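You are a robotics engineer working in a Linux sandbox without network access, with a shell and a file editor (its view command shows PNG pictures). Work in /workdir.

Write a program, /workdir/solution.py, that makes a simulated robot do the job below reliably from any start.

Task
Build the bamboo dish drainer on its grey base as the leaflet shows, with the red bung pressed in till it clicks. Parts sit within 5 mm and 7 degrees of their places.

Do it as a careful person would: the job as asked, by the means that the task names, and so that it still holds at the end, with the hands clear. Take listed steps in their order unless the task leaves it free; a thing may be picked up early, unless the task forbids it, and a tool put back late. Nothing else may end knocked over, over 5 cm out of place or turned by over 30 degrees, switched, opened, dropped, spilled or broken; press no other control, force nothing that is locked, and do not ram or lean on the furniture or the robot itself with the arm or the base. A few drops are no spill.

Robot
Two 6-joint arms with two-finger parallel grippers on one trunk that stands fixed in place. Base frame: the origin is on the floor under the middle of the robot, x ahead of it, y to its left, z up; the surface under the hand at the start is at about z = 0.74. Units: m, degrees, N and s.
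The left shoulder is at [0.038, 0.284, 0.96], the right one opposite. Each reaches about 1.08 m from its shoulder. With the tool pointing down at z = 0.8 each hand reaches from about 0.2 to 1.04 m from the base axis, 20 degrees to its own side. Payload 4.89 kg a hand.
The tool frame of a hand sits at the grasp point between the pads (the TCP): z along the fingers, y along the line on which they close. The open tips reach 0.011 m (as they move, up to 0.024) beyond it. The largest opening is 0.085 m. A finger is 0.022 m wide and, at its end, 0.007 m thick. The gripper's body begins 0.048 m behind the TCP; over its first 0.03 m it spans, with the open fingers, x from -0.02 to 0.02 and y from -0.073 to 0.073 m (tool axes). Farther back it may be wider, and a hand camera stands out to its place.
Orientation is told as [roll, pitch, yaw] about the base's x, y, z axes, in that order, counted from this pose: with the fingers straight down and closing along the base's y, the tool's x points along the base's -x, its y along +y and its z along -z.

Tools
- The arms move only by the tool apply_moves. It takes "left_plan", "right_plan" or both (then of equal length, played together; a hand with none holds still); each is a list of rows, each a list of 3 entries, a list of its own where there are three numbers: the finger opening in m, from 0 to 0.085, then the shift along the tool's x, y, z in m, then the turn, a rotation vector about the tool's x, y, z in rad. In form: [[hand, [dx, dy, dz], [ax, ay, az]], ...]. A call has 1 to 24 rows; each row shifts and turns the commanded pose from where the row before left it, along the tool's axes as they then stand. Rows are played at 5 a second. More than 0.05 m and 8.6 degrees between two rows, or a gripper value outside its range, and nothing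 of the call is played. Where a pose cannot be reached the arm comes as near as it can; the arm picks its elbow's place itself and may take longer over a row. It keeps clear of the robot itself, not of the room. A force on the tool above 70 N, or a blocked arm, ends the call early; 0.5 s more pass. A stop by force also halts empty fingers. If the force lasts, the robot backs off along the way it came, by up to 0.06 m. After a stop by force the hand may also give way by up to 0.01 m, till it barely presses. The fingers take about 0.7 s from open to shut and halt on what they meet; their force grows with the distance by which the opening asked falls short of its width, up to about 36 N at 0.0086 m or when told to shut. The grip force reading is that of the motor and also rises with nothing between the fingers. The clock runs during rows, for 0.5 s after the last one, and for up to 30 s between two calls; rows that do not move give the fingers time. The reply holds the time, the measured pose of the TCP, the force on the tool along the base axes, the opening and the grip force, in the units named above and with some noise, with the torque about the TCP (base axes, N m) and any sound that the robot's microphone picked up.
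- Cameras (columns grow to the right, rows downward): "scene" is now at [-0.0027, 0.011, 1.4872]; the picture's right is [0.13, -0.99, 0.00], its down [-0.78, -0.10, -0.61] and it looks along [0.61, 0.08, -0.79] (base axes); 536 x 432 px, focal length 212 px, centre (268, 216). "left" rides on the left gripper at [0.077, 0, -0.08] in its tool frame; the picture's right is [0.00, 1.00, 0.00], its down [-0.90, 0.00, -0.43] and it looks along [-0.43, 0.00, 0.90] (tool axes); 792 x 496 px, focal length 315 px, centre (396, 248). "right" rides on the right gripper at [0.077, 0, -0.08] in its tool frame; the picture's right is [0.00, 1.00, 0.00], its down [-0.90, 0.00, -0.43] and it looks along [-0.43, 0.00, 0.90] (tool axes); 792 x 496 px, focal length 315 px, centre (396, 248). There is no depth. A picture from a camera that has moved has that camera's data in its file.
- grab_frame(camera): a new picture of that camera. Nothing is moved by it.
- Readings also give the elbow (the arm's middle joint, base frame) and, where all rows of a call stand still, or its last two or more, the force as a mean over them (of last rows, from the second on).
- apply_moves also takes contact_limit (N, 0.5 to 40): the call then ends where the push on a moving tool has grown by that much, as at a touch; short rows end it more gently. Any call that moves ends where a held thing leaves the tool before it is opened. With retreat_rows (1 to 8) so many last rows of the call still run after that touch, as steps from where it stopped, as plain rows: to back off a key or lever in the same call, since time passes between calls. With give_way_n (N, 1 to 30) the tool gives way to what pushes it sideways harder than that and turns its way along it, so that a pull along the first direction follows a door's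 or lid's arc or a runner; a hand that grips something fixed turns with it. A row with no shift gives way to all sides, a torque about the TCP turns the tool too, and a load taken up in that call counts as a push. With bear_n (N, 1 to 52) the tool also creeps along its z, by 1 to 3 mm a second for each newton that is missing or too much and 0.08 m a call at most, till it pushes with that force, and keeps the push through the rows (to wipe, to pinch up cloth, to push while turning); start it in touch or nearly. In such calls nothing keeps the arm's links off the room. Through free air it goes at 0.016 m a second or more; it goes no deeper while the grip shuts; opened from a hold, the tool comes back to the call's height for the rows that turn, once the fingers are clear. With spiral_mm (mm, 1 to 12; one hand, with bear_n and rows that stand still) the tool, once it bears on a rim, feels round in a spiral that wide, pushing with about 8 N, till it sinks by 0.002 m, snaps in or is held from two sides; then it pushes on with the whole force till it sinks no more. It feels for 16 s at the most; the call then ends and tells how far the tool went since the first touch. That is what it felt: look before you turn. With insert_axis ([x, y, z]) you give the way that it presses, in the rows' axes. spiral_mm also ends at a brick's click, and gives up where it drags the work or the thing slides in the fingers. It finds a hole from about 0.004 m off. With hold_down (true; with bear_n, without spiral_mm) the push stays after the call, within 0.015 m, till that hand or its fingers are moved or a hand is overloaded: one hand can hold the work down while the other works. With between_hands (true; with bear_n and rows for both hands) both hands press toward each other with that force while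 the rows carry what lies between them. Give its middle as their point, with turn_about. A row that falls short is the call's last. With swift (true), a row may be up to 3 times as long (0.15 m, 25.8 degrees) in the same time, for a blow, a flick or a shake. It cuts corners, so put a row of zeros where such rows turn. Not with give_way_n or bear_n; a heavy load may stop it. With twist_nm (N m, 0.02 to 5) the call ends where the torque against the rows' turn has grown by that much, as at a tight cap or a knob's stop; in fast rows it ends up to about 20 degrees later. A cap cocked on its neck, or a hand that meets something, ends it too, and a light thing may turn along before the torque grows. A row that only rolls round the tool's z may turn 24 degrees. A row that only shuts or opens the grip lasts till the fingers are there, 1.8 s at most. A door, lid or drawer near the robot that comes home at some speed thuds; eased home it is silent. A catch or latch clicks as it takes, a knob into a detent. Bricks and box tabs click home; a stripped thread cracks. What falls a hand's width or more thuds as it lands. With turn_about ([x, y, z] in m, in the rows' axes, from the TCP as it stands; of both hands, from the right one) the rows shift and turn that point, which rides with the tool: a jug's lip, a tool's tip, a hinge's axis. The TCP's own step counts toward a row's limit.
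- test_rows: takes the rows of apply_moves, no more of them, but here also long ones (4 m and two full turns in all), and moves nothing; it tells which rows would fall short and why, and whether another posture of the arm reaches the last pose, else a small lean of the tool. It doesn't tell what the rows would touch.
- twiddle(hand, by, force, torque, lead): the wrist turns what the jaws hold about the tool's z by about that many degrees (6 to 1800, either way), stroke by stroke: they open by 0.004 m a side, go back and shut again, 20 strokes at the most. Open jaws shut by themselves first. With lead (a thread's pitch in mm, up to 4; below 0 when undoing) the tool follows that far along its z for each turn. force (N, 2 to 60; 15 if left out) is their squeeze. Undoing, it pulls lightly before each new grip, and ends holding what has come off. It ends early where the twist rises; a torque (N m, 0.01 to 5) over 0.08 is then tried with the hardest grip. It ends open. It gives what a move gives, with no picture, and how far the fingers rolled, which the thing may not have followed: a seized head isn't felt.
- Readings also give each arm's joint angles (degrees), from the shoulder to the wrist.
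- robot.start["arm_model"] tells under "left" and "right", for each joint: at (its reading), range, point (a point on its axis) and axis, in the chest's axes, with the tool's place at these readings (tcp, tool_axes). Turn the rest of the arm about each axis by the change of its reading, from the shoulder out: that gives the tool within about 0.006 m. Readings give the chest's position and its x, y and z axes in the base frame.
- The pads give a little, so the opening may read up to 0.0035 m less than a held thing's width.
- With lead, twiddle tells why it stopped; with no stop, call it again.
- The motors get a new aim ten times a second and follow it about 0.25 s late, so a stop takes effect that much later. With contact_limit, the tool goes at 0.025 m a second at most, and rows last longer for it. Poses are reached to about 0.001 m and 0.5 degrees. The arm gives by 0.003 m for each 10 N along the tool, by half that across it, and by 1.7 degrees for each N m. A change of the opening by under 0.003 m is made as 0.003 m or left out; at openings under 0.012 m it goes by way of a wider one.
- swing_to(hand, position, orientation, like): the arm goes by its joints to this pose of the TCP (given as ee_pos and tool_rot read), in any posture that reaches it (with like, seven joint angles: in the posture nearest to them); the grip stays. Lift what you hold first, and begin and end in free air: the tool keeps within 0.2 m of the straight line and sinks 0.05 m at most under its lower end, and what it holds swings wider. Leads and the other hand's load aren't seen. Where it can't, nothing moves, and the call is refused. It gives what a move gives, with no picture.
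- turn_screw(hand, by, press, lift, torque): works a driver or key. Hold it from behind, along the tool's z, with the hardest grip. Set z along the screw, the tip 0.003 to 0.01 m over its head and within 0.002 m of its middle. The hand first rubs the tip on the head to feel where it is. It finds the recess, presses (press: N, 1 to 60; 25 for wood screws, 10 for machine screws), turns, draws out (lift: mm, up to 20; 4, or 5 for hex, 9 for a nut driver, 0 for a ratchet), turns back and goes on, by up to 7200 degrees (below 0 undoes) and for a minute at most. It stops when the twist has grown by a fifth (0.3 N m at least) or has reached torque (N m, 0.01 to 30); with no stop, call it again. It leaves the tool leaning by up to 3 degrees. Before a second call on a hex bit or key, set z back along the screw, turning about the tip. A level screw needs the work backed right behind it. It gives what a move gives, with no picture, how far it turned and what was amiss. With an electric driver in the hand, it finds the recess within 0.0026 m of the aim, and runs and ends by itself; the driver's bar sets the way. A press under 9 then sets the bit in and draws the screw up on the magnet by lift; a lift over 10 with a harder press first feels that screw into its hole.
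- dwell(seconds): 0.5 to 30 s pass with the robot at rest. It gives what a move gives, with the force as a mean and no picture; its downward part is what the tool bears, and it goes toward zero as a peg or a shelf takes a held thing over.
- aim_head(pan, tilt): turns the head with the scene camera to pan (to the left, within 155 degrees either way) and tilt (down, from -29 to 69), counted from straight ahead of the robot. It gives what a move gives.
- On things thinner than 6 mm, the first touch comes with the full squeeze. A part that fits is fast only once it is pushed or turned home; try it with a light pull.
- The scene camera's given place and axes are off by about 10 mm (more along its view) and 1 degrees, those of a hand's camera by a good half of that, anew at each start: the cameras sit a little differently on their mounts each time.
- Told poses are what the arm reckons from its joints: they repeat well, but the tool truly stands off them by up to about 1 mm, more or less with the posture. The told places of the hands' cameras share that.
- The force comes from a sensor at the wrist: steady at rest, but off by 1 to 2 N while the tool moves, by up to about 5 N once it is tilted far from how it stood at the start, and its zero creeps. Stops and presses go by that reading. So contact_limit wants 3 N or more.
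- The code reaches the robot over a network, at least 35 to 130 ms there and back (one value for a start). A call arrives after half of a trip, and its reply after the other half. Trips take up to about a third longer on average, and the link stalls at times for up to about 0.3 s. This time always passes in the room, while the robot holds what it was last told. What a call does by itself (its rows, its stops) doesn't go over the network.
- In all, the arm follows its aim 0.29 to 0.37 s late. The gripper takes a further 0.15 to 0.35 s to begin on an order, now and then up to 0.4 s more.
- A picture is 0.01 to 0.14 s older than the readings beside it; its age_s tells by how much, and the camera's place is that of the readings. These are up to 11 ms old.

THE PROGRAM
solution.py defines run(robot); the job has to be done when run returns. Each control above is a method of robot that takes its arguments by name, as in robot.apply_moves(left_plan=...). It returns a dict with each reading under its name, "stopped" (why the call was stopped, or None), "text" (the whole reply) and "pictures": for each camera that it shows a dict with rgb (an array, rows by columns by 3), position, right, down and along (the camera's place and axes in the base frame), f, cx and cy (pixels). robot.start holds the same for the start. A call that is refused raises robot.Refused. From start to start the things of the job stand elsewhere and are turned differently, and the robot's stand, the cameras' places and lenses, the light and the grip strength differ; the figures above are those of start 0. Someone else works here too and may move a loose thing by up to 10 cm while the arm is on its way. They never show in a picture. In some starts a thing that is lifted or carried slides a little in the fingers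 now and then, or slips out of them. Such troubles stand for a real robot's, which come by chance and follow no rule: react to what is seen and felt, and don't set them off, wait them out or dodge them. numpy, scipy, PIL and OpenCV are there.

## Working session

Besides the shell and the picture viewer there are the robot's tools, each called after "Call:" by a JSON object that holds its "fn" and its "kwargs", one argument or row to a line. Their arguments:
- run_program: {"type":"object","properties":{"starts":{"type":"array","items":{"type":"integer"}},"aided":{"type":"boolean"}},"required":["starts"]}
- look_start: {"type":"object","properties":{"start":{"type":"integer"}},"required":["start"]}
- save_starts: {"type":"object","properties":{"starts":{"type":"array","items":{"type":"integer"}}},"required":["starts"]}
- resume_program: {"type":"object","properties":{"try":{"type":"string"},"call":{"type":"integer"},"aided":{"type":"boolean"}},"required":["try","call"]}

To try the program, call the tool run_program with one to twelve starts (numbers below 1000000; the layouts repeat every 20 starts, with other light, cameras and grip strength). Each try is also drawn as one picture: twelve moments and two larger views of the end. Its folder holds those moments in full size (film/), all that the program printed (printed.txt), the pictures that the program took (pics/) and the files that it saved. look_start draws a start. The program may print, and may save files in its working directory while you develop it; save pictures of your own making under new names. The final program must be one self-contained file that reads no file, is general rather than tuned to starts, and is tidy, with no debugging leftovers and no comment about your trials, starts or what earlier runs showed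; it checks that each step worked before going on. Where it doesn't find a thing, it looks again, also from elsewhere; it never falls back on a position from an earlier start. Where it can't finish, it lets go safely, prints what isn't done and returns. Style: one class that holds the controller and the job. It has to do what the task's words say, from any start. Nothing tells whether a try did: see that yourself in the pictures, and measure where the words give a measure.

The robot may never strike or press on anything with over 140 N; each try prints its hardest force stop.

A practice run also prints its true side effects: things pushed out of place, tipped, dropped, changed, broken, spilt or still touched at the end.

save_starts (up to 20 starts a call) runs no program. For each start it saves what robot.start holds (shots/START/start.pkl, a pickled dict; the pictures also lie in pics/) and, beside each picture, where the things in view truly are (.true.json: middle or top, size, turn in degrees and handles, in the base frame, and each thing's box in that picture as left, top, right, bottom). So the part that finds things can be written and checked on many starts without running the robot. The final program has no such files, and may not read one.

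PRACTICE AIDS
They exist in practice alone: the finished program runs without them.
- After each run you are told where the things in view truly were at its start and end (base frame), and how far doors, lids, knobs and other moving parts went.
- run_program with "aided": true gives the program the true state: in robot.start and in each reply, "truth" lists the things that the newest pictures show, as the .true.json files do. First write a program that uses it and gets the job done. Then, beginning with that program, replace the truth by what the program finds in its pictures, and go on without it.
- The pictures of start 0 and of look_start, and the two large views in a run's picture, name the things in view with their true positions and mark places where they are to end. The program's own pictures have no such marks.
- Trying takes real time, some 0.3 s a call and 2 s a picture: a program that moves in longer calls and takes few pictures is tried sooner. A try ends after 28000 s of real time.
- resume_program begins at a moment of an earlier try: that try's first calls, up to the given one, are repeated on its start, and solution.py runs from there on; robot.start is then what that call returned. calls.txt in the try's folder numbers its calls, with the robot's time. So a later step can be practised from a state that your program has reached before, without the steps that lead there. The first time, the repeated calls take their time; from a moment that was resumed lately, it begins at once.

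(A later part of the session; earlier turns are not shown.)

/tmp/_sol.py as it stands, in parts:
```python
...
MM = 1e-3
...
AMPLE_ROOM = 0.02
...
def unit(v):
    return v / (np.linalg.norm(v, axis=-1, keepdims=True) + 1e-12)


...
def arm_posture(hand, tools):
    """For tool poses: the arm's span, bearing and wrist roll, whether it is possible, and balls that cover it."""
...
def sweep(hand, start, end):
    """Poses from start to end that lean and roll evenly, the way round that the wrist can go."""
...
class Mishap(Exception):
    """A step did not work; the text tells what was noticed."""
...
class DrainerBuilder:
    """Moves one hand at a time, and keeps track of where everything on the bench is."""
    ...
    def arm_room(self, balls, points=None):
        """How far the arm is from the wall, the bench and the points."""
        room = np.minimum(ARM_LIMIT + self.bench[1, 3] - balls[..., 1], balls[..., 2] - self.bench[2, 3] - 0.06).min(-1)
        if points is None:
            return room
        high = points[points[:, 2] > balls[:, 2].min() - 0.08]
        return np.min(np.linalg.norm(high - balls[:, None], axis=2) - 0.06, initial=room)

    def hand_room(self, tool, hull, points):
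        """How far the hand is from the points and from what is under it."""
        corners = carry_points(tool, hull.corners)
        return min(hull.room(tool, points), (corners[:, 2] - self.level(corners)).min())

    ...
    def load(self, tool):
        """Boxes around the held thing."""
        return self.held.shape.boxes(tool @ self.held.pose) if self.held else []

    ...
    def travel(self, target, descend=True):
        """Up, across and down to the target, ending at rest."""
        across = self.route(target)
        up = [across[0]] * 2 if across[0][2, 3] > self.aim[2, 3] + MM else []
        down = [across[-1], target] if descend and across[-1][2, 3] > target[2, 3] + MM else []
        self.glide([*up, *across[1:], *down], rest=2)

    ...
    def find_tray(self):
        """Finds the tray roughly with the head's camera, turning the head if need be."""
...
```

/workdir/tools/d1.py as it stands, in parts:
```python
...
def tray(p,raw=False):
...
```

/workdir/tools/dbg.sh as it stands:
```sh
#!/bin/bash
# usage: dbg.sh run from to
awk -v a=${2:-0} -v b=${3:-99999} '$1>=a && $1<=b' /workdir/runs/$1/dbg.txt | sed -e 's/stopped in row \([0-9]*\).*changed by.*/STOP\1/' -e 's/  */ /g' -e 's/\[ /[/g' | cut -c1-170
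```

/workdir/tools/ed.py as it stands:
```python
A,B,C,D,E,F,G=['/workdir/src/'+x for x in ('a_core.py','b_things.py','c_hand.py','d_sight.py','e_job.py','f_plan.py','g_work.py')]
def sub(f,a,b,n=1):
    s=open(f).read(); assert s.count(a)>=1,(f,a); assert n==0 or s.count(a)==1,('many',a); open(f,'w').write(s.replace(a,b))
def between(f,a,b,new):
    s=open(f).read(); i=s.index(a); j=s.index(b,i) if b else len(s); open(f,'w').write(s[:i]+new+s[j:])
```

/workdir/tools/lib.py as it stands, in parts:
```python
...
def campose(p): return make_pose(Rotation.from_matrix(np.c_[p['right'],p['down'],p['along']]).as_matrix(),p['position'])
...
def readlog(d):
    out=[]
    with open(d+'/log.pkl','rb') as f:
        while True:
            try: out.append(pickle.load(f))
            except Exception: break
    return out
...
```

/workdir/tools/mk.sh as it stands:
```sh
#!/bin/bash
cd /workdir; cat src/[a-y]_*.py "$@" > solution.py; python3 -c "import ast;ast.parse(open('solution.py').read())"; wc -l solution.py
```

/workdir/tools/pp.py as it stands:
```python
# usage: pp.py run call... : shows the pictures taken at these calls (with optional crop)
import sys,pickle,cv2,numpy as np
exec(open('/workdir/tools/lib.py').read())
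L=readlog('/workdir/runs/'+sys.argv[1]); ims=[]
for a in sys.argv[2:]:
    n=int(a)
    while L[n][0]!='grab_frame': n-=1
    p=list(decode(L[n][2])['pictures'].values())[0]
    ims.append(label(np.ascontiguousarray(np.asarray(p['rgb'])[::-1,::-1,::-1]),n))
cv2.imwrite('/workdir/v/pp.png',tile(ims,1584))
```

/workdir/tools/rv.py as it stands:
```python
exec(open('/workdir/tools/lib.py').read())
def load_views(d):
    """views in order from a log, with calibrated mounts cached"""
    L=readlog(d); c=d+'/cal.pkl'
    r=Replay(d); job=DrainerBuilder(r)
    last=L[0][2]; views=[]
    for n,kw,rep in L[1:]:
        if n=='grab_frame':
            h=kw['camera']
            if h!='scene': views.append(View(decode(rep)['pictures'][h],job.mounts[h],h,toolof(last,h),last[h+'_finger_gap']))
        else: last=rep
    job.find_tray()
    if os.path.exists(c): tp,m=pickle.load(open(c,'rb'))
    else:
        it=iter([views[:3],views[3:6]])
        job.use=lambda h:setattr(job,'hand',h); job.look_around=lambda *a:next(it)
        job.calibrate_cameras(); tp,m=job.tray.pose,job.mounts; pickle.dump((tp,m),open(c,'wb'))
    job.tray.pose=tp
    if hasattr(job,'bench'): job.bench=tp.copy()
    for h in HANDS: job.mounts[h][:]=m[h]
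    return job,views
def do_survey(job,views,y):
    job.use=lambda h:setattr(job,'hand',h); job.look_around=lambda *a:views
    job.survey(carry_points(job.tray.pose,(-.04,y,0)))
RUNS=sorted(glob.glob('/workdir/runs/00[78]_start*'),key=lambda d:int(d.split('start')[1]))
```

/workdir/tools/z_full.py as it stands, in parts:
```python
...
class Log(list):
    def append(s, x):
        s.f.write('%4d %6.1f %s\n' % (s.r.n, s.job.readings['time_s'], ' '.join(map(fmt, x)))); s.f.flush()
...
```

View /workdir/v/a.png

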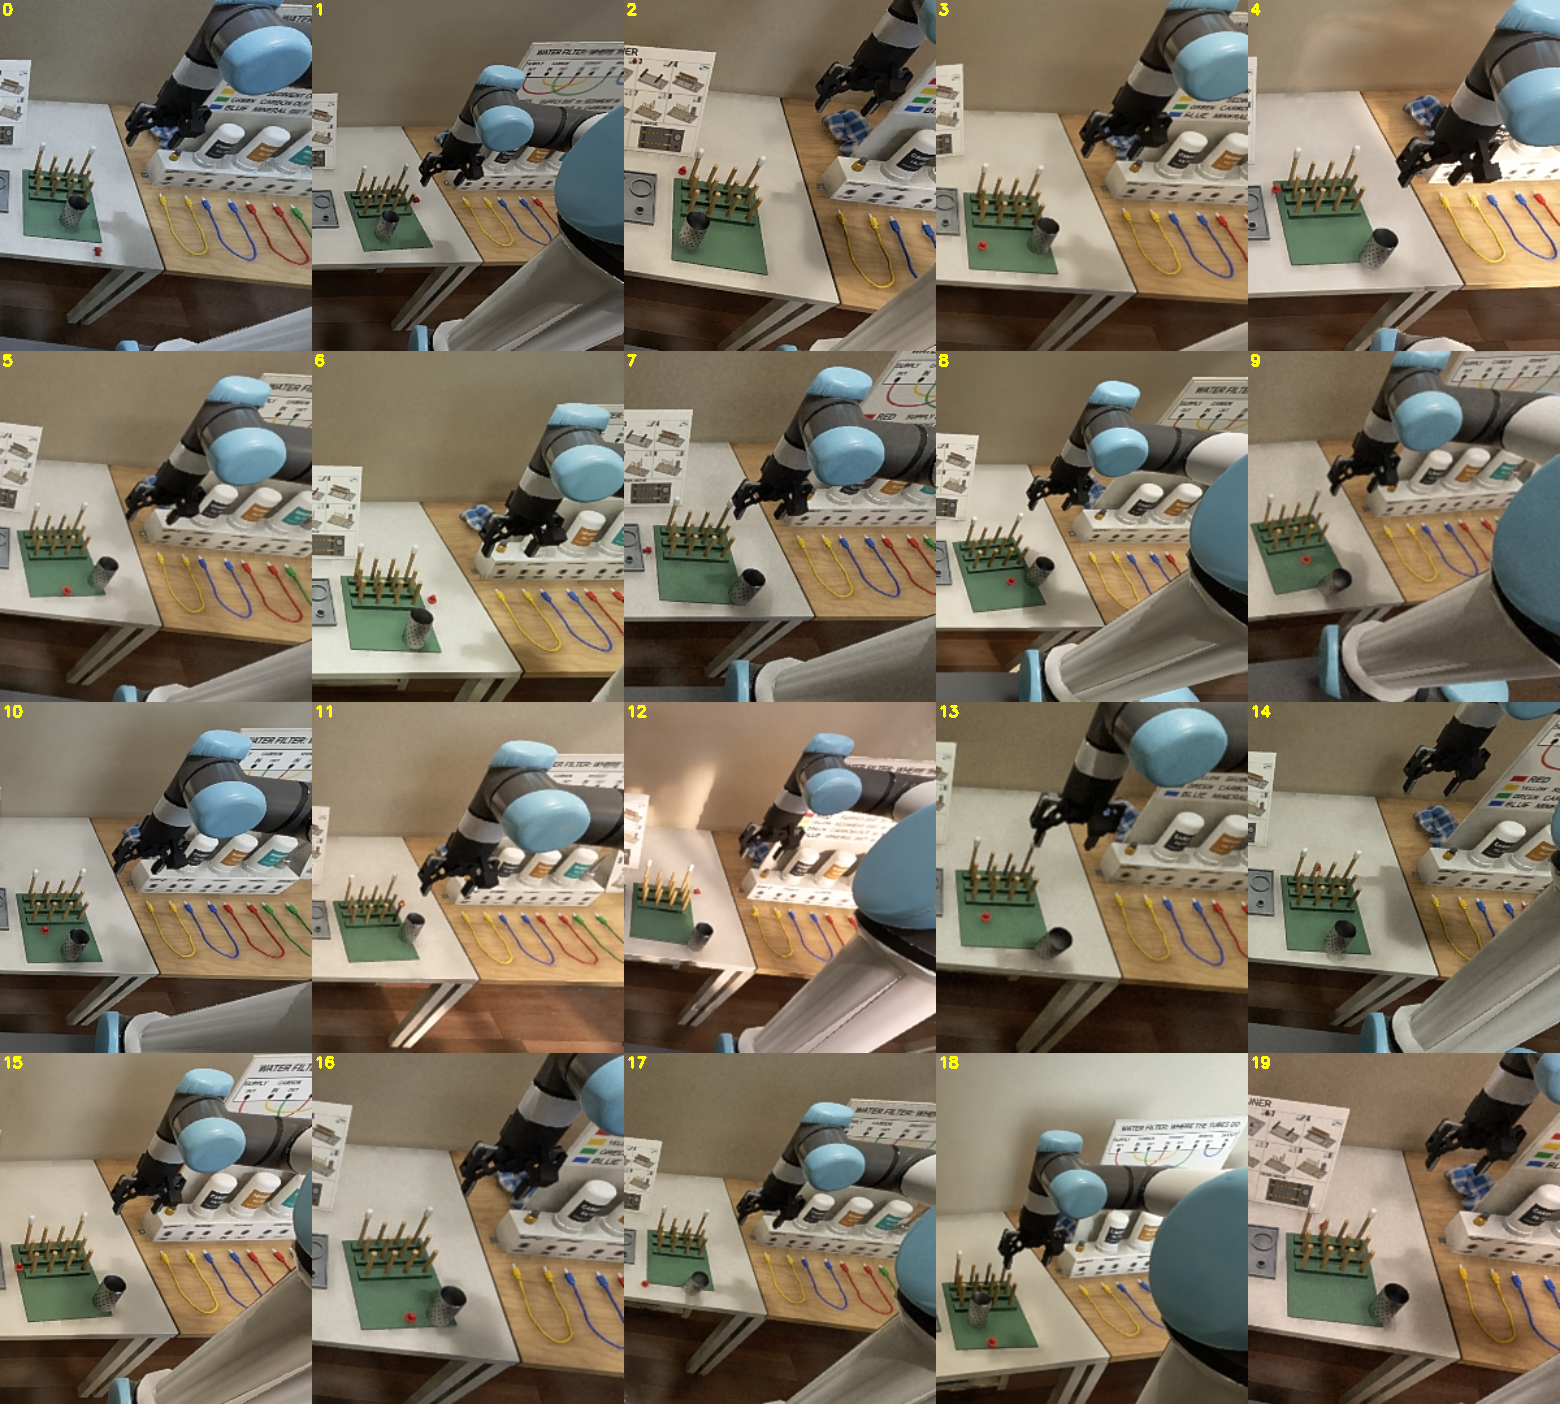

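View /workdir/v/pp.png

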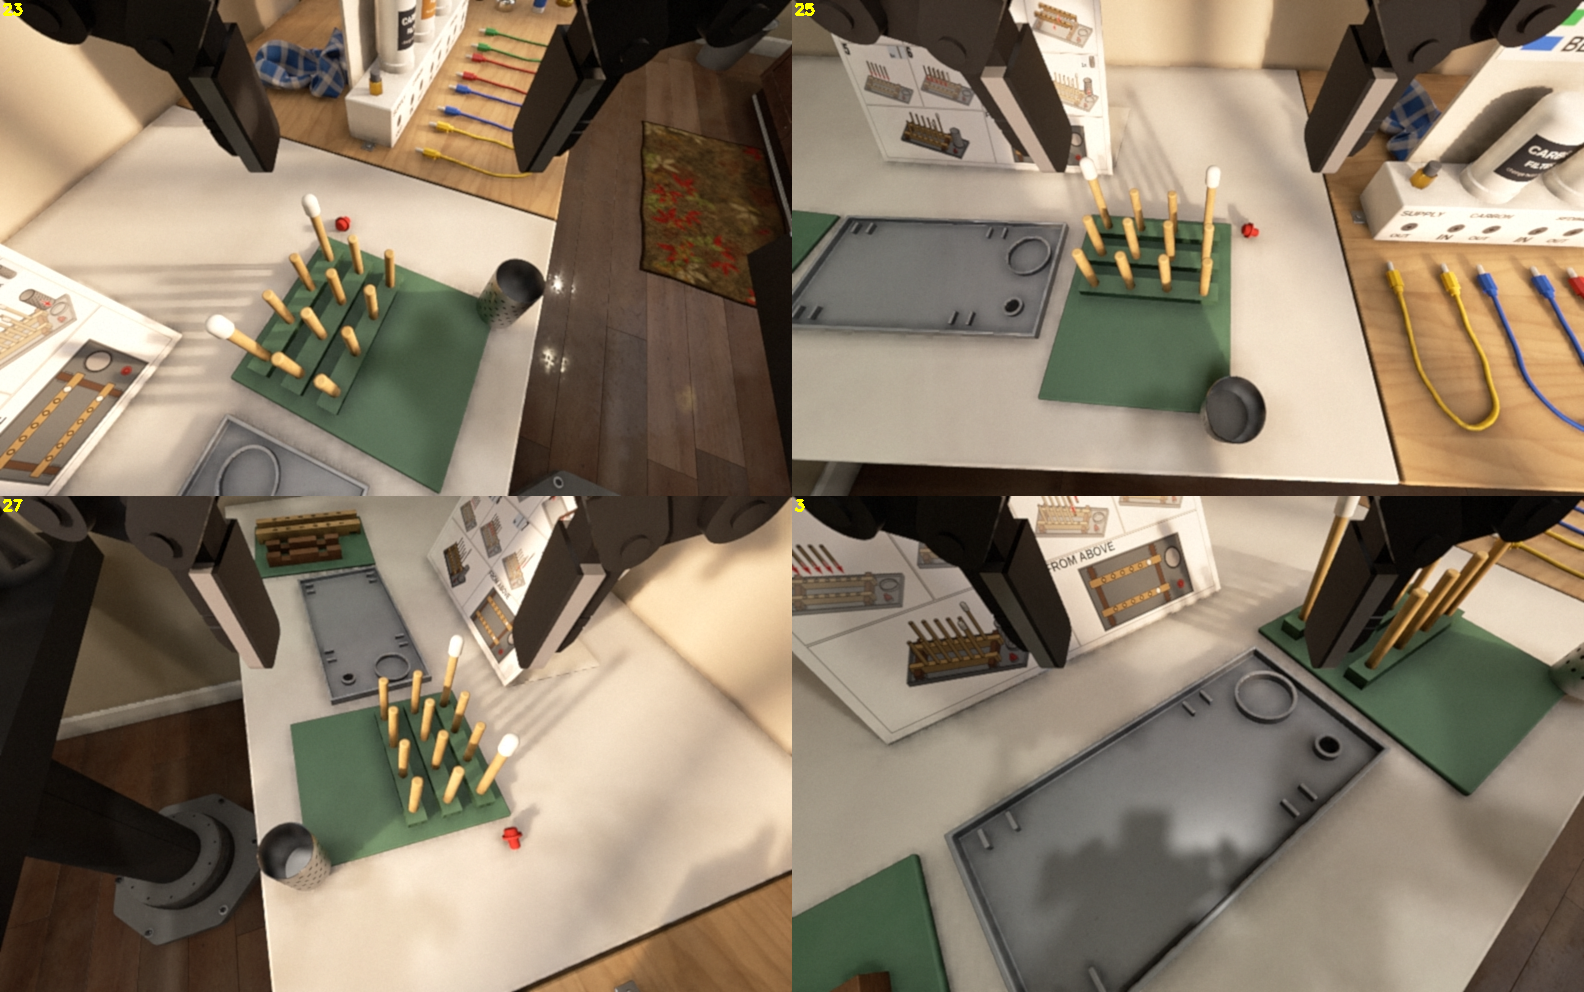

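```bash
cd /workdir; cat > /tmp/q.py <<'E'
exec(open('tools/lib.py').read())
L=readlog('runs/008_start12'); T=np.array([679.97,107.6,739.79])*MM
def ray(n,u,v):
    p=list(L[n][2]['pictures'].values())[0]; c=campose(p); u,v=791-u,495-v
    return c[:3,3],unit(c[:3,:3]@np.array([(u-p['cx'])/p['f'],(v-p['cy'])/p['f'],1]))
def tri(*R):
    M=[np.eye(3)-np.outer(d,d) for o,d in R]; x=np.linalg.solve(sum(M),sum(m@o for m,(o,d) in zip(M,R))); return (x-T)*1000,[round(np.linalg.norm(m@(x-o))*1000) for m,(o,d) in zip(M,R)]
print('base corner',tri(ray(25,583,238),ray(23,392,148)))
print('base top corner',tri(ray(25,572,190),ray(23,394,117)))
print('board foot',tri(ray(25,613,158),ray(23,349,92)))
print('tap',tri(ray(25,636,165),ray(23,375,72)))
print('table corner',tri(ray(25,606,485),ray(23,556,219)))
for k,(u,v) in ((18,(1117-936,1119-1053)),(1,(531-312,44))):
    st=pickle.load(open(f'shots/{k}/start.pkl','rb')); p=st['pictures']['scene']; c=campose(p)
    d=c[:3,:3]@np.array([(u/1.3+296-p['cx'])/p['f'],(v/1.3+60-p['cy'])/p['f'],1])
    job=DrainerBuilder(SimpleNamespace(start=st)); job.find_tray(); t=job.tray.centre
    for x in (.13,.16,.19): print(k,(c[:3,3]+d*(t[0]+x-c[0,3])/d[0]-t)*1000)
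E
python3 /tmp/q.py
```

```text
base corner (array([  89.33, -664.04,   -0.88]), [1, 1])
base top corner (array([  40.5 , -554.55,  162.5 ]), [3, 3])
board foot (array([ 189.1 , -697.4 ,   72.97]), [3, 3])
tap (array([ 120.97, -674.89,  131.72]), [2, 2])
table corner (array([-227.66, -602.59,    6.92]), [3, 3])
18 [ 130.   -647.53  511.03]
18 [ 160.   -671.1   501.93]
18 [ 190.   -694.67  492.83]
1 [ 130.   -653.08  507.79]
1 [ 160.   -679.6   498.63]
1 [ 190.   -706.13  489.47]
```

```bash
cd /workdir; python3 - <<'E'
exec(open('tools/ed.py').read())
between(B,'# The work keeps to this stretch',None,'''# The work keeps to this stretch of the bench (tray's frame). The fence stands for the leaflet behind it,
# the wall on its left and the filter unit on the next bench.
AREA_X, AREA_Y = (-0.235, 0.17), (-0.6, 0.6)
ARM_LIMIT = 0.549
FENCE = np.vstack([
    [(0.17 + 0.3 * z, y, z) for y in np.arange(-0.32, 0.3, 0.01) for z in np.arange(0, 0.29, 0.01)],
    [(x, 0.615, z) for x in np.arange(-0.3, 0.4, 0.015) for z in np.arange(0, 0.5, 0.015)],
    [(x + 0.15 * z, y - min(0.15 * z, 0.035), z) for z in np.arange(0, 0.52, 0.015) for d in np.arange(0, 0.2, 0.015)
     for x, y in ((0.07 + d, -0.65), (0.07, -0.65 - d))]])
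''')
between(E,'        across, best = sweep(self.hand, self.aim, target)','    def travel(','''        across, options = sweep(self.hand, self.aim, target), []
        for tool in across[1:-1]:
            tool[1, 3] += 1.3 * min(self.arm_room(arm_posture(self.hand, tool).balls) - 0.01, 0)
        for height in np.arange(across[:, 2, 3].min(), self.bench[2, 3] + 0.42, 0.015):
            across[:, 2, 3] = np.maximum(across[:, 2, 3], height)
            postures = arm_posture(self.hand, across)
            room = min(self.hand_room(tool, hull, points) for tool in across)
            if room > 2 * MM and (postures.span < 0.812).all():
                arm = min(self.arm_room(balls, points) for balls in postures.balls)
                options.append((room + min(arm - 0.006, 0) / 2 - height / 50, across.copy()))
                if room > 0.9 * AMPLE_ROOM and arm > 0.006:
                    break
        if not options:
            raise Mishap("there is no free way for the hand")
        return max(options, key=lambda option: option[0])[1]

''')
E
export OMP_NUM_THREADS=1; python3 tools/t_plan.py 12 | cut -c1-220; tools/mk.sh tools/z_dev.py tools/z_full.py
```

```text
start 12
  bung        STAGE right c14.0 w26 gc5.5 open [40, 40] | lean 36 roll  -72 span 0.59 | lean 10 roll   -8 span 0.53 2.9s (array([-165.86,   -4.8 ,   11.61]), array([0.78, 0.45, 0.42]))
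      rests [0.78 0.45 0.42]
  bung        set   left  c7.3 w14 gc2.0 open [28, 28] | lean 50 roll   26 span 0.59 | lean 15 roll   29 span 0.56 0.1s 
  foot 1      set   left  c0.0 w18 gc0.0 open [32, 32] | lean  0 roll  -12 span 0.45 | lean  0 roll    3 span 0.53 2.8s 
  far rail    set   left  c0.1 w20 gc0.0 open [34, 34] | lean  0 roll  -22 span 0.48 | lean  0 roll  -78 span 0.61 3.1s 
  far peg 1   set   left  c1.6 w12 gc0.0 open [26, 26] | lean 15 roll   -5 span 0.76 | lean 15 roll    6 span 0.53 0.8s 
  far peg 2   set   right c1.9 w12 gc0.0 open [26, 26] | lean 15 roll   -6 span 0.46 | lean 15 roll   27 span 0.74 0.2s 
  cup         set   right c0.0 w56 gc0.0 open [70, 70] | lean  0 roll   -4 span 0.36 | lean  0 roll   -6 span 0.66 3.1s 
1583 solution.py
```

Call:
{"fn": "run_program", "kwargs": {
  "starts": [0,1,6,7,9,12,14,17]
}}

```text
start 0: the program ran to its end; ended at 705 s after 338 calls; force stops 0; side effects: none; picture: runs/011_start0/film.png
truly, at the start (base frame, m): notched drainer foot middle [0.58, 0.417, 0.76], turned -90.0 degrees; drilled drainer rail middle [0.6, 0.521, 0.761], turned 0.0 degrees; notched drainer foot middle [0.58, 0.365, 0.76], turned -90.0 degrees; drilled drainer rail middle [0.6, 0.469, 0.761], turned 0.0 degrees; plate peg middle [0.705, -0.202, 0.799], turned -90.0 degrees; plate peg middle [0.705, -0.252, 0.799], turned -90.0 degrees; plate peg middle [0.657, -0.152, 0.799], turned -90.0 degrees; plate peg middle [0.657, -0.202, 0.799], turned -90.0 degrees; plate peg middle [0.657, -0.252, 0.799], turned -90.0 degrees; tall glass post middle [0.705, -0.152, 0.823], turned -90.0 degrees; plate peg middle [0.657, -0.302, 0.799], turned -90.0 degrees; plate peg middle [0.609, -0.152, 0.799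], turned -90.0 degrees; plate peg middle [0.609, -0.202, 0.799], turned -90.0 degrees; plate peg middle [0.609, -0.252, 0.799], turned -90.0 degrees; plate peg middle [0.609, -0.302, 0.799], turned -90.0 degrees; tall glass post middle [0.705, -0.302, 0.823], turned -90.0 degrees
truly, at the end (base frame, m): notched drainer foot middle [0.631, 0.249, 0.758], turned -90.0 degrees; drilled drainer rail middle [0.589, 0.143, 0.763], turned -90.0 degrees; notched drainer foot middle [0.631, 0.039, 0.758], turned -90.0 degrees; drilled drainer rail middle [0.673, 0.143, 0.763], turned -90.0 degrees; plate peg middle [0.589, 0.095, 0.81], turned -70.0 degrees; plate peg middle [0.589, 0.127, 0.81], turned -68.0 degrees; plate peg middle [0.589, 0.159, 0.81], turned -54.0 degrees; plate peg middle [0.589, 0.191, 0.81], turned -43.0 degrees; plate peg middle [0.589, 0.223, 0.81], turned -54.0 degrees; tall glass post middle [0.589, 0.063, 0.834], turned -72.0 degrees; plate peg middle [0.674, 0.095, 0.81], turned -23.0 degrees; plate peg middle [0.674, 0.127, 0.81], turned -47.0 degrees; plate peg middle [0.673, 0.159, 0.81], turned -42.0 degrees; plate peg middle [0.673, 0.191, 0.81], turned -30.0 degrees; plate peg middle [0.673, 0.223, 0.81], turned -44.0 degrees; tall glass post middle [0.674, 0.063, 0.834], turned -55.0 degrees
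Trouble: the foot has left the fingers
Trouble: the cup is no longer where it was
Not done: []
calls 338 t 704.8

start 1: the program ran to its end; ended at 546 s after 252 calls; force stops 0; side effects: none; picture: runs/011_start1/film.png
truly, at the start (base frame, m): notched drainer foot middle [0.63, 0.267, 0.76], turned -90.0 degrees; drilled drainer rail middle [0.65, 0.371, 0.761], turned 0.0 degrees; notched drainer foot middle [0.63, 0.215, 0.76], turned -90.0 degrees; drilled drainer rail middle [0.65, 0.319, 0.761], turned 0.0 degrees; plate peg middle [0.739, -0.357, 0.799], turned -87.0 degrees; plate peg middle [0.742, -0.407, 0.799], turned -87.0 degrees; plate peg middle [0.688, -0.31, 0.799], turned -87.0 degrees; plate peg middle [0.691, -0.359, 0.799], turned -87.0 degrees; plate peg middle [0.694, -0.409, 0.799], turned -87.0 degrees; tall glass post middle [0.736, -0.307, 0.823], turned -87.0 degrees; plate peg middle [0.696, -0.459, 0.799], turned -87.0 degrees; plate peg middle [0.64, -0.312, 0.799], turned -87.0 degrees; plate peg middle [0.643, -0.362, 0.799], turned -87.0 degrees; plate peg middle [0.646, -0.412, 0.799], turned -87.0 degrees; plate peg middle [0.648, -0.462, 0.799], turned -87.0 degrees; tall glass post middle [0.744, -0.457, 0.823], turned -87.0 degrees
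truly, at the end (base frame, m): notched drainer foot middle [0.68, -0.112, 0.758], turned -90.0 degrees; drilled drainer rail middle [0.638, -0.007, 0.763], turned -90.0 degrees; notched drainer foot middle [0.68, 0.098, 0.758], turned -90.0 degrees; drilled drainer rail middle [0.722, -0.008, 0.763], turned -90.0 degrees; plate peg middle [0.637, -0.023, 0.81], turned 9.0 degrees; plate peg middle [0.638, -0.055, 0.81], turned 12.0 degrees; plate peg middle [0.721, -0.056, 0.81], turned -30.0 degrees; plate peg middle [0.638, 0.073, 0.81], turned -55.0 degrees; plate peg middle [0.637, 0.041, 0.81], turned -10.0 degrees; tall glass post middle [0.722, -0.088, 0.834], turned -64.0 degrees; plate peg middle [0.637, 0.009, 0.81], turned -16.0 degrees; plate peg middle [0.722, 0.072, 0.81], turned -56.0 degrees; plate peg middle [0.722, 0.04, 0.81], turned -17.0 degrees; plate peg middle [0.721, 0.008, 0.81], turned -19.0 degrees; plate peg middle [0.721, -0.024, 0.81], turned -3.0 degrees; tall glass post middle [0.638, -0.087, 0.834], turned -52.0 degrees
Not done: []
calls 252 t 545.8

start 6: the program ran to its end; ended at 549 s after 244 calls; force stops 0; side effects: none; picture: runs/011_start6/film.png
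truly, at the start (base frame, m): notched drainer foot middle [0.678, 0.32, 0.76], turned -93.0 degrees; drilled drainer rail middle [0.703, 0.423, 0.761], turned -3.0 degrees; notched drainer foot middle [0.693, 0.259, 0.76], turned -107.0 degrees; drilled drainer rail middle [0.701, 0.371, 0.761], turned -3.0 degrees; plate peg middle [0.802, -0.292, 0.799], turned -93.0 degrees; plate peg middle [0.8, -0.342, 0.799], turned -93.0 degrees; plate peg middle [0.757, -0.24, 0.799], turned -93.0 degrees; plate peg middle [0.754, -0.29, 0.799], turned -93.0 degrees; plate peg middle [0.752, -0.34, 0.799], turned -93.0 degrees; tall glass post middle [0.805, -0.242, 0.823], turned -93.0 degrees; plate peg middle [0.749, -0.389, 0.799], turned -93.0 degrees; plate peg middle [0.709, -0.237, 0.799], turned -93.0 degrees; plate peg middle [0.706, -0.287, 0.799], turned -93.0 degrees; plate peg middle [0.704, -0.337, 0.799], turned -93.0 degrees; plate peg middle [0.701, -0.387, 0.799], turned -93.0 degrees; tall glass post middle [0.797, -0.392, 0.823], turned -93.0 degrees
truly, at the end (base frame, m): notched drainer foot middle [0.73, 0.148, 0.758], turned -90.0 degrees; drilled drainer rail middle [0.688, 0.044, 0.763], turned -90.0 degrees; notched drainer foot middle [0.73, -0.062, 0.758], turned -90.0 degrees; drilled drainer rail middle [0.772, 0.044, 0.763], turned -90.0 degrees; plate peg middle [0.687, -0.005, 0.81], turned 12.0 degrees; plate peg middle [0.687, 0.028, 0.81], turned -73.0 degrees; plate peg middle [0.688, 0.059, 0.81], turned -40.0 degrees; plate peg middle [0.688, 0.091, 0.81], turned -40.0 degrees; plate peg middle [0.687, 0.124, 0.81], turned -65.0 degrees; tall glass post middle [0.687, -0.036, 0.834], turned -88.0 degrees; plate peg middle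 [0.772, -0.005, 0.81], turned -32.0 degrees; plate peg middle [0.772, 0.028, 0.81], turned -32.0 degrees; plate peg middle [0.772, 0.059, 0.81], turned -32.0 degrees; plate peg middle [0.772, 0.092, 0.81], turned -23.0 degrees; plate peg middle [0.772, 0.124, 0.81], turned -58.0 degrees; tall glass post middle [0.772, -0.036, 0.834], turned -76.0 degrees
Not done: []
calls 244 t 548.5

start 7: the program ran to its end; ended at 600 s after 274 calls; force stops 0; side effects: none; picture: runs/011_start7/film.png
truly, at the start (base frame, m): notched drainer foot middle [0.53, 0.317, 0.76], turned -90.0 degrees; drilled drainer rail middle [0.562, 0.472, 0.753], turned -1.0 degrees; notched drainer foot middle [0.53, 0.265, 0.76], turned -90.0 degrees; drilled drainer rail middle [0.55, 0.369, 0.761], turned 0.0 degrees; plate peg middle [0.633, -0.303, 0.799], turned -94.0 degrees; plate peg middle [0.629, -0.353, 0.799], turned -94.0 degrees; plate peg middle [0.588, -0.25, 0.799], turned -94.0 degrees; plate peg middle [0.585, -0.299, 0.799], turned -94.0 degrees; plate peg middle [0.581, -0.349, 0.799], turned -94.0 degrees; tall glass post middle [0.636, -0.253, 0.823], turned -94.0 degrees; plate peg middle [0.578, -0.399, 0.799], turned -94.0 degrees; plate peg middle [0.54, -0.246, 0.799], turned -94.0 degrees; plate peg middle [0.537, -0.296, 0.799], turned -94.0 degrees; plate peg middle [0.533, -0.346, 0.799], turned -94.0 degrees; plate peg middle [0.53, -0.396, 0.799], turned -94.0 degrees; tall glass post middle [0.626, -0.403, 0.823], turned -94.0 degrees
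truly, at the end (base frame, m): notched drainer foot middle [0.581, -0.062, 0.758], turned -90.0 degrees; drilled drainer rail middle [0.539, 0.043, 0.763], turned -90.0 degrees; notched drainer foot middle [0.581, 0.148, 0.758], turned -90.0 degrees; drilled drainer rail middle [0.623, 0.043, 0.763], turned -90.0 degrees; plate peg middle [0.539, -0.005, 0.81], turned 11.0 degrees; plate peg middle [0.539, 0.026, 0.81], turned 12.0 degrees; plate peg middle [0.539, 0.059, 0.81], turned -40.0 degrees; plate peg middle [0.539, 0.091, 0.81], turned -37.0 degrees; plate peg middle [0.539, 0.123, 0.81], turned -37.0 degrees; tall glass post middle [0.539, -0.037, 0.834], turned -72.0 degrees; plate peg middle [0.623, -0.005, 0.81], turned -23.0 degrees; plate peg middle [0.623, 0.027, 0.81], turned -46.0 degrees; plate peg middle [0.623, 0.059, 0.81], turned -29.0 degrees; plate peg middle [0.623, 0.091, 0.81], turned -23.0 degrees; plate peg middle [0.623, 0.123, 0.81], turned -49.0 degrees; tall glass post middle [0.622, -0.037, 0.834], turned -46.0 degrees
Not done: []
calls 274 t 600.3

start 9: the program ran to its end; ended at 178 s after 35 calls; force stops 0; side effects: none; picture: runs/011_start9/film.png
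truly, at the start (base frame, m): notched drainer foot middle [0.48, 0.317, 0.76], turned -90.0 degrees; drilled drainer rail middle [0.5, 0.421, 0.761], turned 0.0 degrees; notched drainer foot middle [0.48, 0.265, 0.76], turned -90.0 degrees; drilled drainer rail middle [0.5, 0.369, 0.761], turned 0.0 degrees; plate peg middle [0.607, -0.306, 0.799], turned -85.0 degrees; plate peg middle [0.612, -0.356, 0.799], turned -85.0 degrees; plate peg middle [0.555, -0.261, 0.799], turned -85.0 degrees; plate peg middle [0.559, -0.31, 0.799], turned -85.0 degrees; plate peg middle [0.564, -0.36, 0.799], turned -85.0 degrees; tall glass post middle [0.603, -0.257, 0.823], turned -85.0 degrees; plate peg middle [0.568, -0.41, 0.799], turned -85.0 degrees; plate peg middle [0.507, -0.265, 0.799], turned -85.0 degrees; plate peg middle [0.512, -0.314, 0.799], turned -85.0 degrees; plate peg middle [0.516, -0.364, 0.799], turned -85.0 degrees; plate peg middle [0.52, -0.414, 0.799], turned -85.0 degrees; tall glass post middle [0.616, -0.406, 0.823], turned -85.0 degrees
truly, at the end (base frame, m): notched drainer foot middle [0.48, 0.317, 0.76], turned -90.0 degrees; drilled drainer rail middle [0.5, 0.421, 0.761], turned 0.0 degrees; notched drainer foot middle [0.48, 0.265, 0.76], turned -90.0 degrees; drilled drainer rail middle [0.5, 0.369, 0.761], turned 0.0 degrees; plate peg middle [0.607, -0.306, 0.799], turned -85.0 degrees; plate peg middle [0.612, -0.356, 0.799], turned -85.0 degrees; plate peg middle [0.555, -0.261, 0.799], turned -85.0 degrees; plate peg middle [0.559, -0.31, 0.799], turned -85.0 degrees; plate peg middle [0.564, -0.36, 0.799], turned -85.0 degrees; tall glass post middle [0.603, -0.257, 0.823], turned -85.0 degrees; plate peg middle [0.568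, -0.41, 0.799], turned -85.0 degrees; plate peg middle [0.507, -0.265, 0.799], turned -85.0 degrees; plate peg middle [0.512, -0.314, 0.799], turned -85.0 degrees; plate peg middle [0.516, -0.364, 0.799], turned -85.0 degrees; plate peg middle [0.52, -0.414, 0.799], turned -85.0 degrees; tall glass post middle [0.616, -0.406, 0.823], turned -85.0 degrees
Trouble: there is no way to grip a bung
Trouble: there is no way to grip a bung
Trouble: there is no way to grip a bung
Trouble: there is no way to grip a bung
Trouble: there is no way to grip a bung
Trouble: there is no way to grip a bung
Trouble: there is no way to grip a bung
Not done: ['bung', 'foot 1', 'foot 2', 'far rail', 'near rail', 'far peg 1', 'far peg 2', 'far peg 3', 'far peg 4', 'far peg 5', 'near peg 1', 'near peg 2', 'near peg 3', 'near peg 4', 'near peg 5', 'far post', 'near post', 'cup']
calls 35 t 178.1

start 12: the program ran to its end; ended at 687 s after 324 calls; force stops 0; side effects: none; picture: runs/011_start12/film.png
truly, at the start (base frame, m): notched drainer foot middle [0.627, 0.411, 0.76], turned -95.0 degrees; drilled drainer rail middle [0.656, 0.512, 0.761], turned -5.0 degrees; notched drainer foot middle [0.622, 0.359, 0.76], turned -95.0 degrees; drilled drainer rail middle [0.651, 0.461, 0.761], turned -5.0 degrees; plate peg middle [0.758, -0.187, 0.799], turned -92.0 degrees; plate peg middle [0.755, -0.237, 0.799], turned -92.0 degrees; plate peg middle [0.712, -0.135, 0.799], turned -92.0 degrees; plate peg middle [0.71, -0.185, 0.799], turned -92.0 degrees; plate peg middle [0.707, -0.235, 0.799], turned -92.0 degrees; tall glass post middle [0.76, -0.137, 0.823], turned -92.0 degrees; plate peg middle [0.705, -0.285, 0.799], turned -92.0 degrees; plate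 peg middle [0.664, -0.133, 0.799], turned -92.0 degrees; plate peg middle [0.662, -0.183, 0.799], turned -92.0 degrees; plate peg middle [0.659, -0.233, 0.799], turned -92.0 degrees; plate peg middle [0.657, -0.283, 0.799], turned -92.0 degrees; tall glass post middle [0.753, -0.287, 0.823], turned -92.0 degrees
truly, at the end (base frame, m): notched drainer foot middle [0.679, 0.039, 0.758], turned -90.0 degrees; drilled drainer rail middle [0.638, 0.144, 0.763], turned -90.0 degrees; notched drainer foot middle [0.68, 0.249, 0.758], turned -90.0 degrees; drilled drainer rail middle [0.722, 0.143, 0.763], turned -90.0 degrees; plate peg middle [0.638, 0.096, 0.81], turned -79.0 degrees; plate peg middle [0.637, 0.128, 0.81], turned -73.0 degrees; plate peg middle [0.638, 0.16, 0.81], turned -48.0 degrees; plate peg middle [0.638, 0.192, 0.81], turned -35.0 degrees; plate peg middle [0.638, 0.224, 0.81], turned -65.0 degrees; tall glass post middle [0.637, 0.064, 0.834], turned -81.0 degrees; plate peg middle [0.722, 0.095, 0.81], turned -19.0 degrees; plate peg middle [0.721, 0.127, 0.81], turned -44.0 degrees; plate peg middle [0.721, 0.159, 0.81], turned -42.0 degrees; plate peg middle [0.721, 0.191, 0.81], turned -36.0 degrees; plate peg middle [0.721, 0.224, 0.81], turned -60.0 degrees; tall glass post middle [0.713, 0.063, 0.82], turned -69.0 degrees
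Trouble: the foot has left the fingers
Trouble: the cup doesn't sit in its place
Not done: []
calls 324 t 686.6

start 14: the program ran to its end; ended at 569 s after 252 calls; force stops 0; side effects: none; picture: runs/011_start14/film.png
truly, at the start (base frame, m): notched drainer foot middle [0.527, 0.373, 0.76], turned -93.0 degrees; drilled drainer rail middle [0.553, 0.475, 0.761], turned -3.0 degrees; notched drainer foot middle [0.524, 0.321, 0.76], turned -93.0 degrees; drilled drainer rail middle [0.55, 0.423, 0.761], turned -3.0 degrees; plate peg middle [0.628, -0.231, 0.799], turned -88.0 degrees; plate peg middle [0.63, -0.281, 0.799], turned -88.0 degrees; plate peg middle [0.578, -0.183, 0.799], turned -88.0 degrees; plate peg middle [0.58, -0.233, 0.799], turned -88.0 degrees; plate peg middle [0.582, -0.283, 0.799], turned -88.0 degrees; tall glass post middle [0.626, -0.181, 0.823], turned -88.0 degrees; plate peg middle [0.585, -0.333, 0.799], turned -88.0 degrees; plate peg middle [0.53, -0.185, 0.799], turned -88.0 degrees; plate peg middle [0.532, -0.235, 0.799], turned -88.0 degrees; plate peg middle [0.535, -0.285, 0.799], turned -88.0 degrees; plate peg middle [0.537, -0.335, 0.799], turned -88.0 degrees; tall glass post middle [0.632, -0.331, 0.823], turned -88.0 degrees
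truly, at the end (base frame, m): notched drainer foot middle [0.58, -0.012, 0.758], turned -90.0 degrees; drilled drainer rail middle [0.538, 0.093, 0.763], turned -90.0 degrees; notched drainer foot middle [0.58, 0.198, 0.758], turned -90.0 degrees; drilled drainer rail middle [0.622, 0.093, 0.763], turned -90.0 degrees; plate peg middle [0.538, 0.077, 0.81], turned -83.0 degrees; plate peg middle [0.538, 0.045, 0.81], turned 14.0 degrees; plate peg middle [0.622, 0.045, 0.81], turned -37.0 degrees; plate peg middle [0.538, 0.173, 0.81], turned -43.0 degrees; plate peg middle [0.538, 0.141, 0.81], turned -27.0 degrees; tall glass post middle [0.622, 0.013, 0.834], turned -64.0 degrees; plate peg middle [0.538, 0.109, 0.81], turned -21.0 degrees; plate peg middle [0.622, 0.173, 0.81], turned -71.0 degrees; plate peg middle [0.622, 0.141, 0.81], turned -39.0 degrees; plate peg middle [0.622, 0.109, 0.81], turned -35.0 degrees; plate peg middle [0.622, 0.077, 0.81], turned -20.0 degrees; tall glass post middle [0.538, 0.013, 0.834], turned -58.0 degrees
Trouble: the fingers have missed the peg
Not done: []
calls 252 t 568.8

start 17: the program ran to its end; ended at 581 s after 263 calls; force stops 0; side effects: none; picture: runs/011_start17/film.png
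truly, at the start (base frame, m): notched drainer foot middle [0.68, 0.417, 0.76], turned -90.0 degrees; drilled drainer rail middle [0.7, 0.521, 0.761], turned 0.0 degrees; notched drainer foot middle [0.699, 0.582, 0.749], turned 88.0 degrees; drilled drainer rail middle [0.7, 0.469, 0.761], turned 0.0 degrees; plate peg middle [0.805, -0.202, 0.799], turned -90.0 degrees; plate peg middle [0.805, -0.252, 0.799], turned -90.0 degrees; plate peg middle [0.757, -0.152, 0.799], turned -90.0 degrees; plate peg middle [0.757, -0.202, 0.799], turned -90.0 degrees; plate peg middle [0.757, -0.252, 0.799], turned -90.0 degrees; tall glass post middle [0.805, -0.152, 0.823], turned -90.0 degrees; plate peg middle [0.757, -0.302, 0.799], turned -90.0 degrees; plate peg middle [0.709, -0.152, 0.799], turned -90.0 degrees; plate peg middle [0.709, -0.202, 0.799], turned -90.0 degrees; plate peg middle [0.709, -0.252, 0.799], turned -90.0 degrees; plate peg middle [0.709, -0.302, 0.799], turned -90.0 degrees; tall glass post middle [0.805, -0.302, 0.823], turned -90.0 degrees
truly, at the end (base frame, m): notched drainer foot middle [0.73, 0.249, 0.758], turned -90.0 degrees; drilled drainer rail middle [0.772, 0.143, 0.763], turned -90.0 degrees; notched drainer foot middle [0.73, 0.039, 0.758], turned 90.0 degrees; drilled drainer rail middle [0.688, 0.144, 0.763], turned -90.0 degrees; plate peg middle [0.688, 0.127, 0.81], turned -70.0 degrees; plate peg middle [0.688, 0.095, 0.81], turned 5.0 degrees; plate peg middle [0.688, 0.191, 0.81], turned -38.0 degrees; plate peg middle [0.689, 0.224, 0.81], turned -56.0 degrees; plate peg middle [0.772, 0.095, 0.81], turned -40.0 degrees; tall glass post middle [0.772, 0.063, 0.834], turned -67.0 degrees; plate peg middle [0.688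, 0.16, 0.81], turned -23.0 degrees; plate peg middle [0.772, 0.159, 0.81], turned -113.0 degrees; plate peg middle [0.772, 0.191, 0.81], turned -121.0 degrees; plate peg middle [0.772, 0.223, 0.81], turned -61.0 degrees; plate peg middle [0.772, 0.127, 0.81], turned -27.0 degrees; tall glass post middle [0.688, 0.064, 0.834], turned -60.0 degrees
Not done: []
calls 263 t 580.6
```

```bash
cd /workdir; cp solution.py tools/good_011.py; tools/dbg.sh 011_start12 270 330 | grep -vE "review (peg|foot|rail) (0\.[789]|1\.)" | cut -c1-140; tools/dbg.sh 011_start9 20 40 | grep -E "cup|bung|rack" | head -5; python3 tools/pp.py 011_start9 25 27; cp v/pp.png v/a.png;  python3 tools/pp.py 011_start12 299 303 320 323
```

```text
 270 578.9 press 7 [1.06 -0.99 14.9 0.06 0.1 0.03] [0.9, 1.7, 1.3] STOP12
 271 581.0 press 10 [1.46 -0.79 14.8 0.06 0.1 0.03] [0.9, 1.4, 1.6] STOP7
 273 582.5 grip post 0.85 120 [0.8 -0.07 -0.57 0.08 1.03 -0.03]
 273 582.5 review base 0.85 551 [-0.09 -0.24 -0. -0. -0. -0.04]
 273 582.5 aim [0.75 1. 0. ]
 274 585.7 press 7 [0.9 1.15 15. -0.19 -0.04 0.06] [0.8, 1.7, 1.0] STOP12
 275 588.0 press 10 [1.4 1.35 14.9 -0.19 -0.04 0.06] [1.1, 1.5, 1.6] STOP8
 275 588.0 aim [0.5 -1.5 0. ]
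 276 591.0 press 7 [0.7 -1.75 14.9 -0.19 -0.04 0.06] [0.8, 1.4, 1.2] STOP12
 277 593.1 press 10 [0.9 -1.55 14.8 -0.19 -0.04 0.06] [0.4, 1.3, 1.8] STOP8
 277 593.1 aim [-1.75 0. 0. ]
 278 597.0 press 7 [-2.6 -0.05 -1.7 0.36 0.11 0.04] [-0.1, 1.4, 0.3] None
 281 600.2 review base 0.86 560 [-0.01 0.05 -0. -0. -0. 0.04]
 281 600.2 review post 0.74 100 [-0.87 0.68 0.07 0.23 -0.24 -0. ]
 281 600.2 plan near post right c0.0 w17 open [31, 31] at [759.55 -136.65 822.86] | lean 0 roll 7 | lean 0 roll 0
 283 603.6 review post 1.00 100 [-0.16 -0.64 0.01 -0.09 0.56 0. ]
 288 612.6 grip post 0.87 118 [0.16 0.02 -0.04 -0.07 -0.16 -0. ]
 288 612.6 review base 0.82 722 [0.11 0.38 -0. -0. 0. -0.02]
 288 612.6 aim [0. 0. 0.]
 289 617.3 press 7 [0.14 0.17 -0.64 -0.17 0.05 -0.03] [-0.1, 0.4, 4.6] None
 292 620.5 review base 0.82 750 [-0.07 -0.37 -0. -0. 0. -0. ]
 292 620.5 review post 0.80 98 [0.21 -0.19 0.01 0.13 -0.28 -0. ]
 292 620.5 plan cup right c0.0 w56 open [70, 70] at [509.95 -309.3 795.86] | lean 0 roll -5 | lean 0 roll -6
 294 627.9 review cup 0.73 260 [-0.13 -0. -0.28 0.15 -0.09 0. ]
 299 637.9 grip cup 0.70 250 [0.05 0.12 -0.17 -0.14 -0.15 -0. ]
 299 637.9 review base 0.52 314 [0.09 0.07 0. -0. -0. 0.02]
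 299 637.9 aim [0. 0. 0.]
 300 642.7 press 7 [-0.12 0.55 0.49 0.09 -0.17 -0.18] [-0.2, 1.1, 4.0] None
 303 646.1 review base 0.70 240 [0.08 7.2 -0. 0. 0. 0.49]
 303 646.1 review cup 0.59 197 [-3.53 -8.03 0.64 -2.03 2.68 0.07]
 303 646.1 TROUBLE the cup doesn't sit in its place
 304 648.4 plan cup right c0.3 w56 open [70, 70] at [707.5 -23.66 793.8 ] | lean 3 roll 14 | lean 0 roll -81
 306 650.5 review base 0.56 441 [0.29 -0.84 -0. 0. 0. -0.17]
 306 650.5 review cup 0.67 194 [1.09 0.8 -0.02 0.13 -1.3 0.02]
 311 661.7 grip cup 0.60 245 [-2.12 0.09 0.67 -0.31 -2.33 -0.01]
 311 661.7 review base 0.62 354 [-0.37 -6.36 -0. 0. 0. -0.4 ]
 313 663.3 grip cup 0.61 245 [0.17 0.17 -0.24 -0.13 -0.01 -0.01]
 313 663.3 review base 0.68 345 [0.12 0.09 0. -0. -0. -0.04]
 313 663.3 aim [0. 0. 0.]
 314 668.0 press 7 [0.27 -0.14 0.11 0.05 -0.15 0.23] [0.1, 0.7, 4.3] None
 317 671.5 review base 0.69 341 [-0.09 0.12 0. -0. -0. -0.01]
 317 671.5 review cup 0.71 194 [0.21 0.29 0.23 0.58 0.11 0. ]
 323 681.7 review base 0.87 1949 [0.05 0.36 -0. -0. 0. 0.11]
 323 681.7 review bung 0.72 344 [-0.28 -0.06 -0.39 0.45 0.02 0. ]
 323 681.7 review post 0.51 295 [0.18 -0.63 -0.02 -0.82 -1.18 -0. ]
 323 681.7 review post 0.82 284 [-0.6 -0.6 0.06 -0.34 0.34 -0. ]
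 323 681.7 review cup 0.68 456 [-1.18 -0.03 -0.36 0.2 1.41 0.02]
 27 73.8 rack 0.63 1944 [455.85 -344.04 739.61][0. -0. 1.] right
 27 73.8 bung 0.86 268 [457.59 -353.04 756.22][-0.03 -0.01 1. ] right
 27 73.8 cup 0.88 658 [352.72 -391.55 791.64][-0.25 -0.02 0.97] right
 27 73.8 TROUBLE there is no way to grip a bung
 28 95.3 TROUBLE there is no way to grip a bung
```

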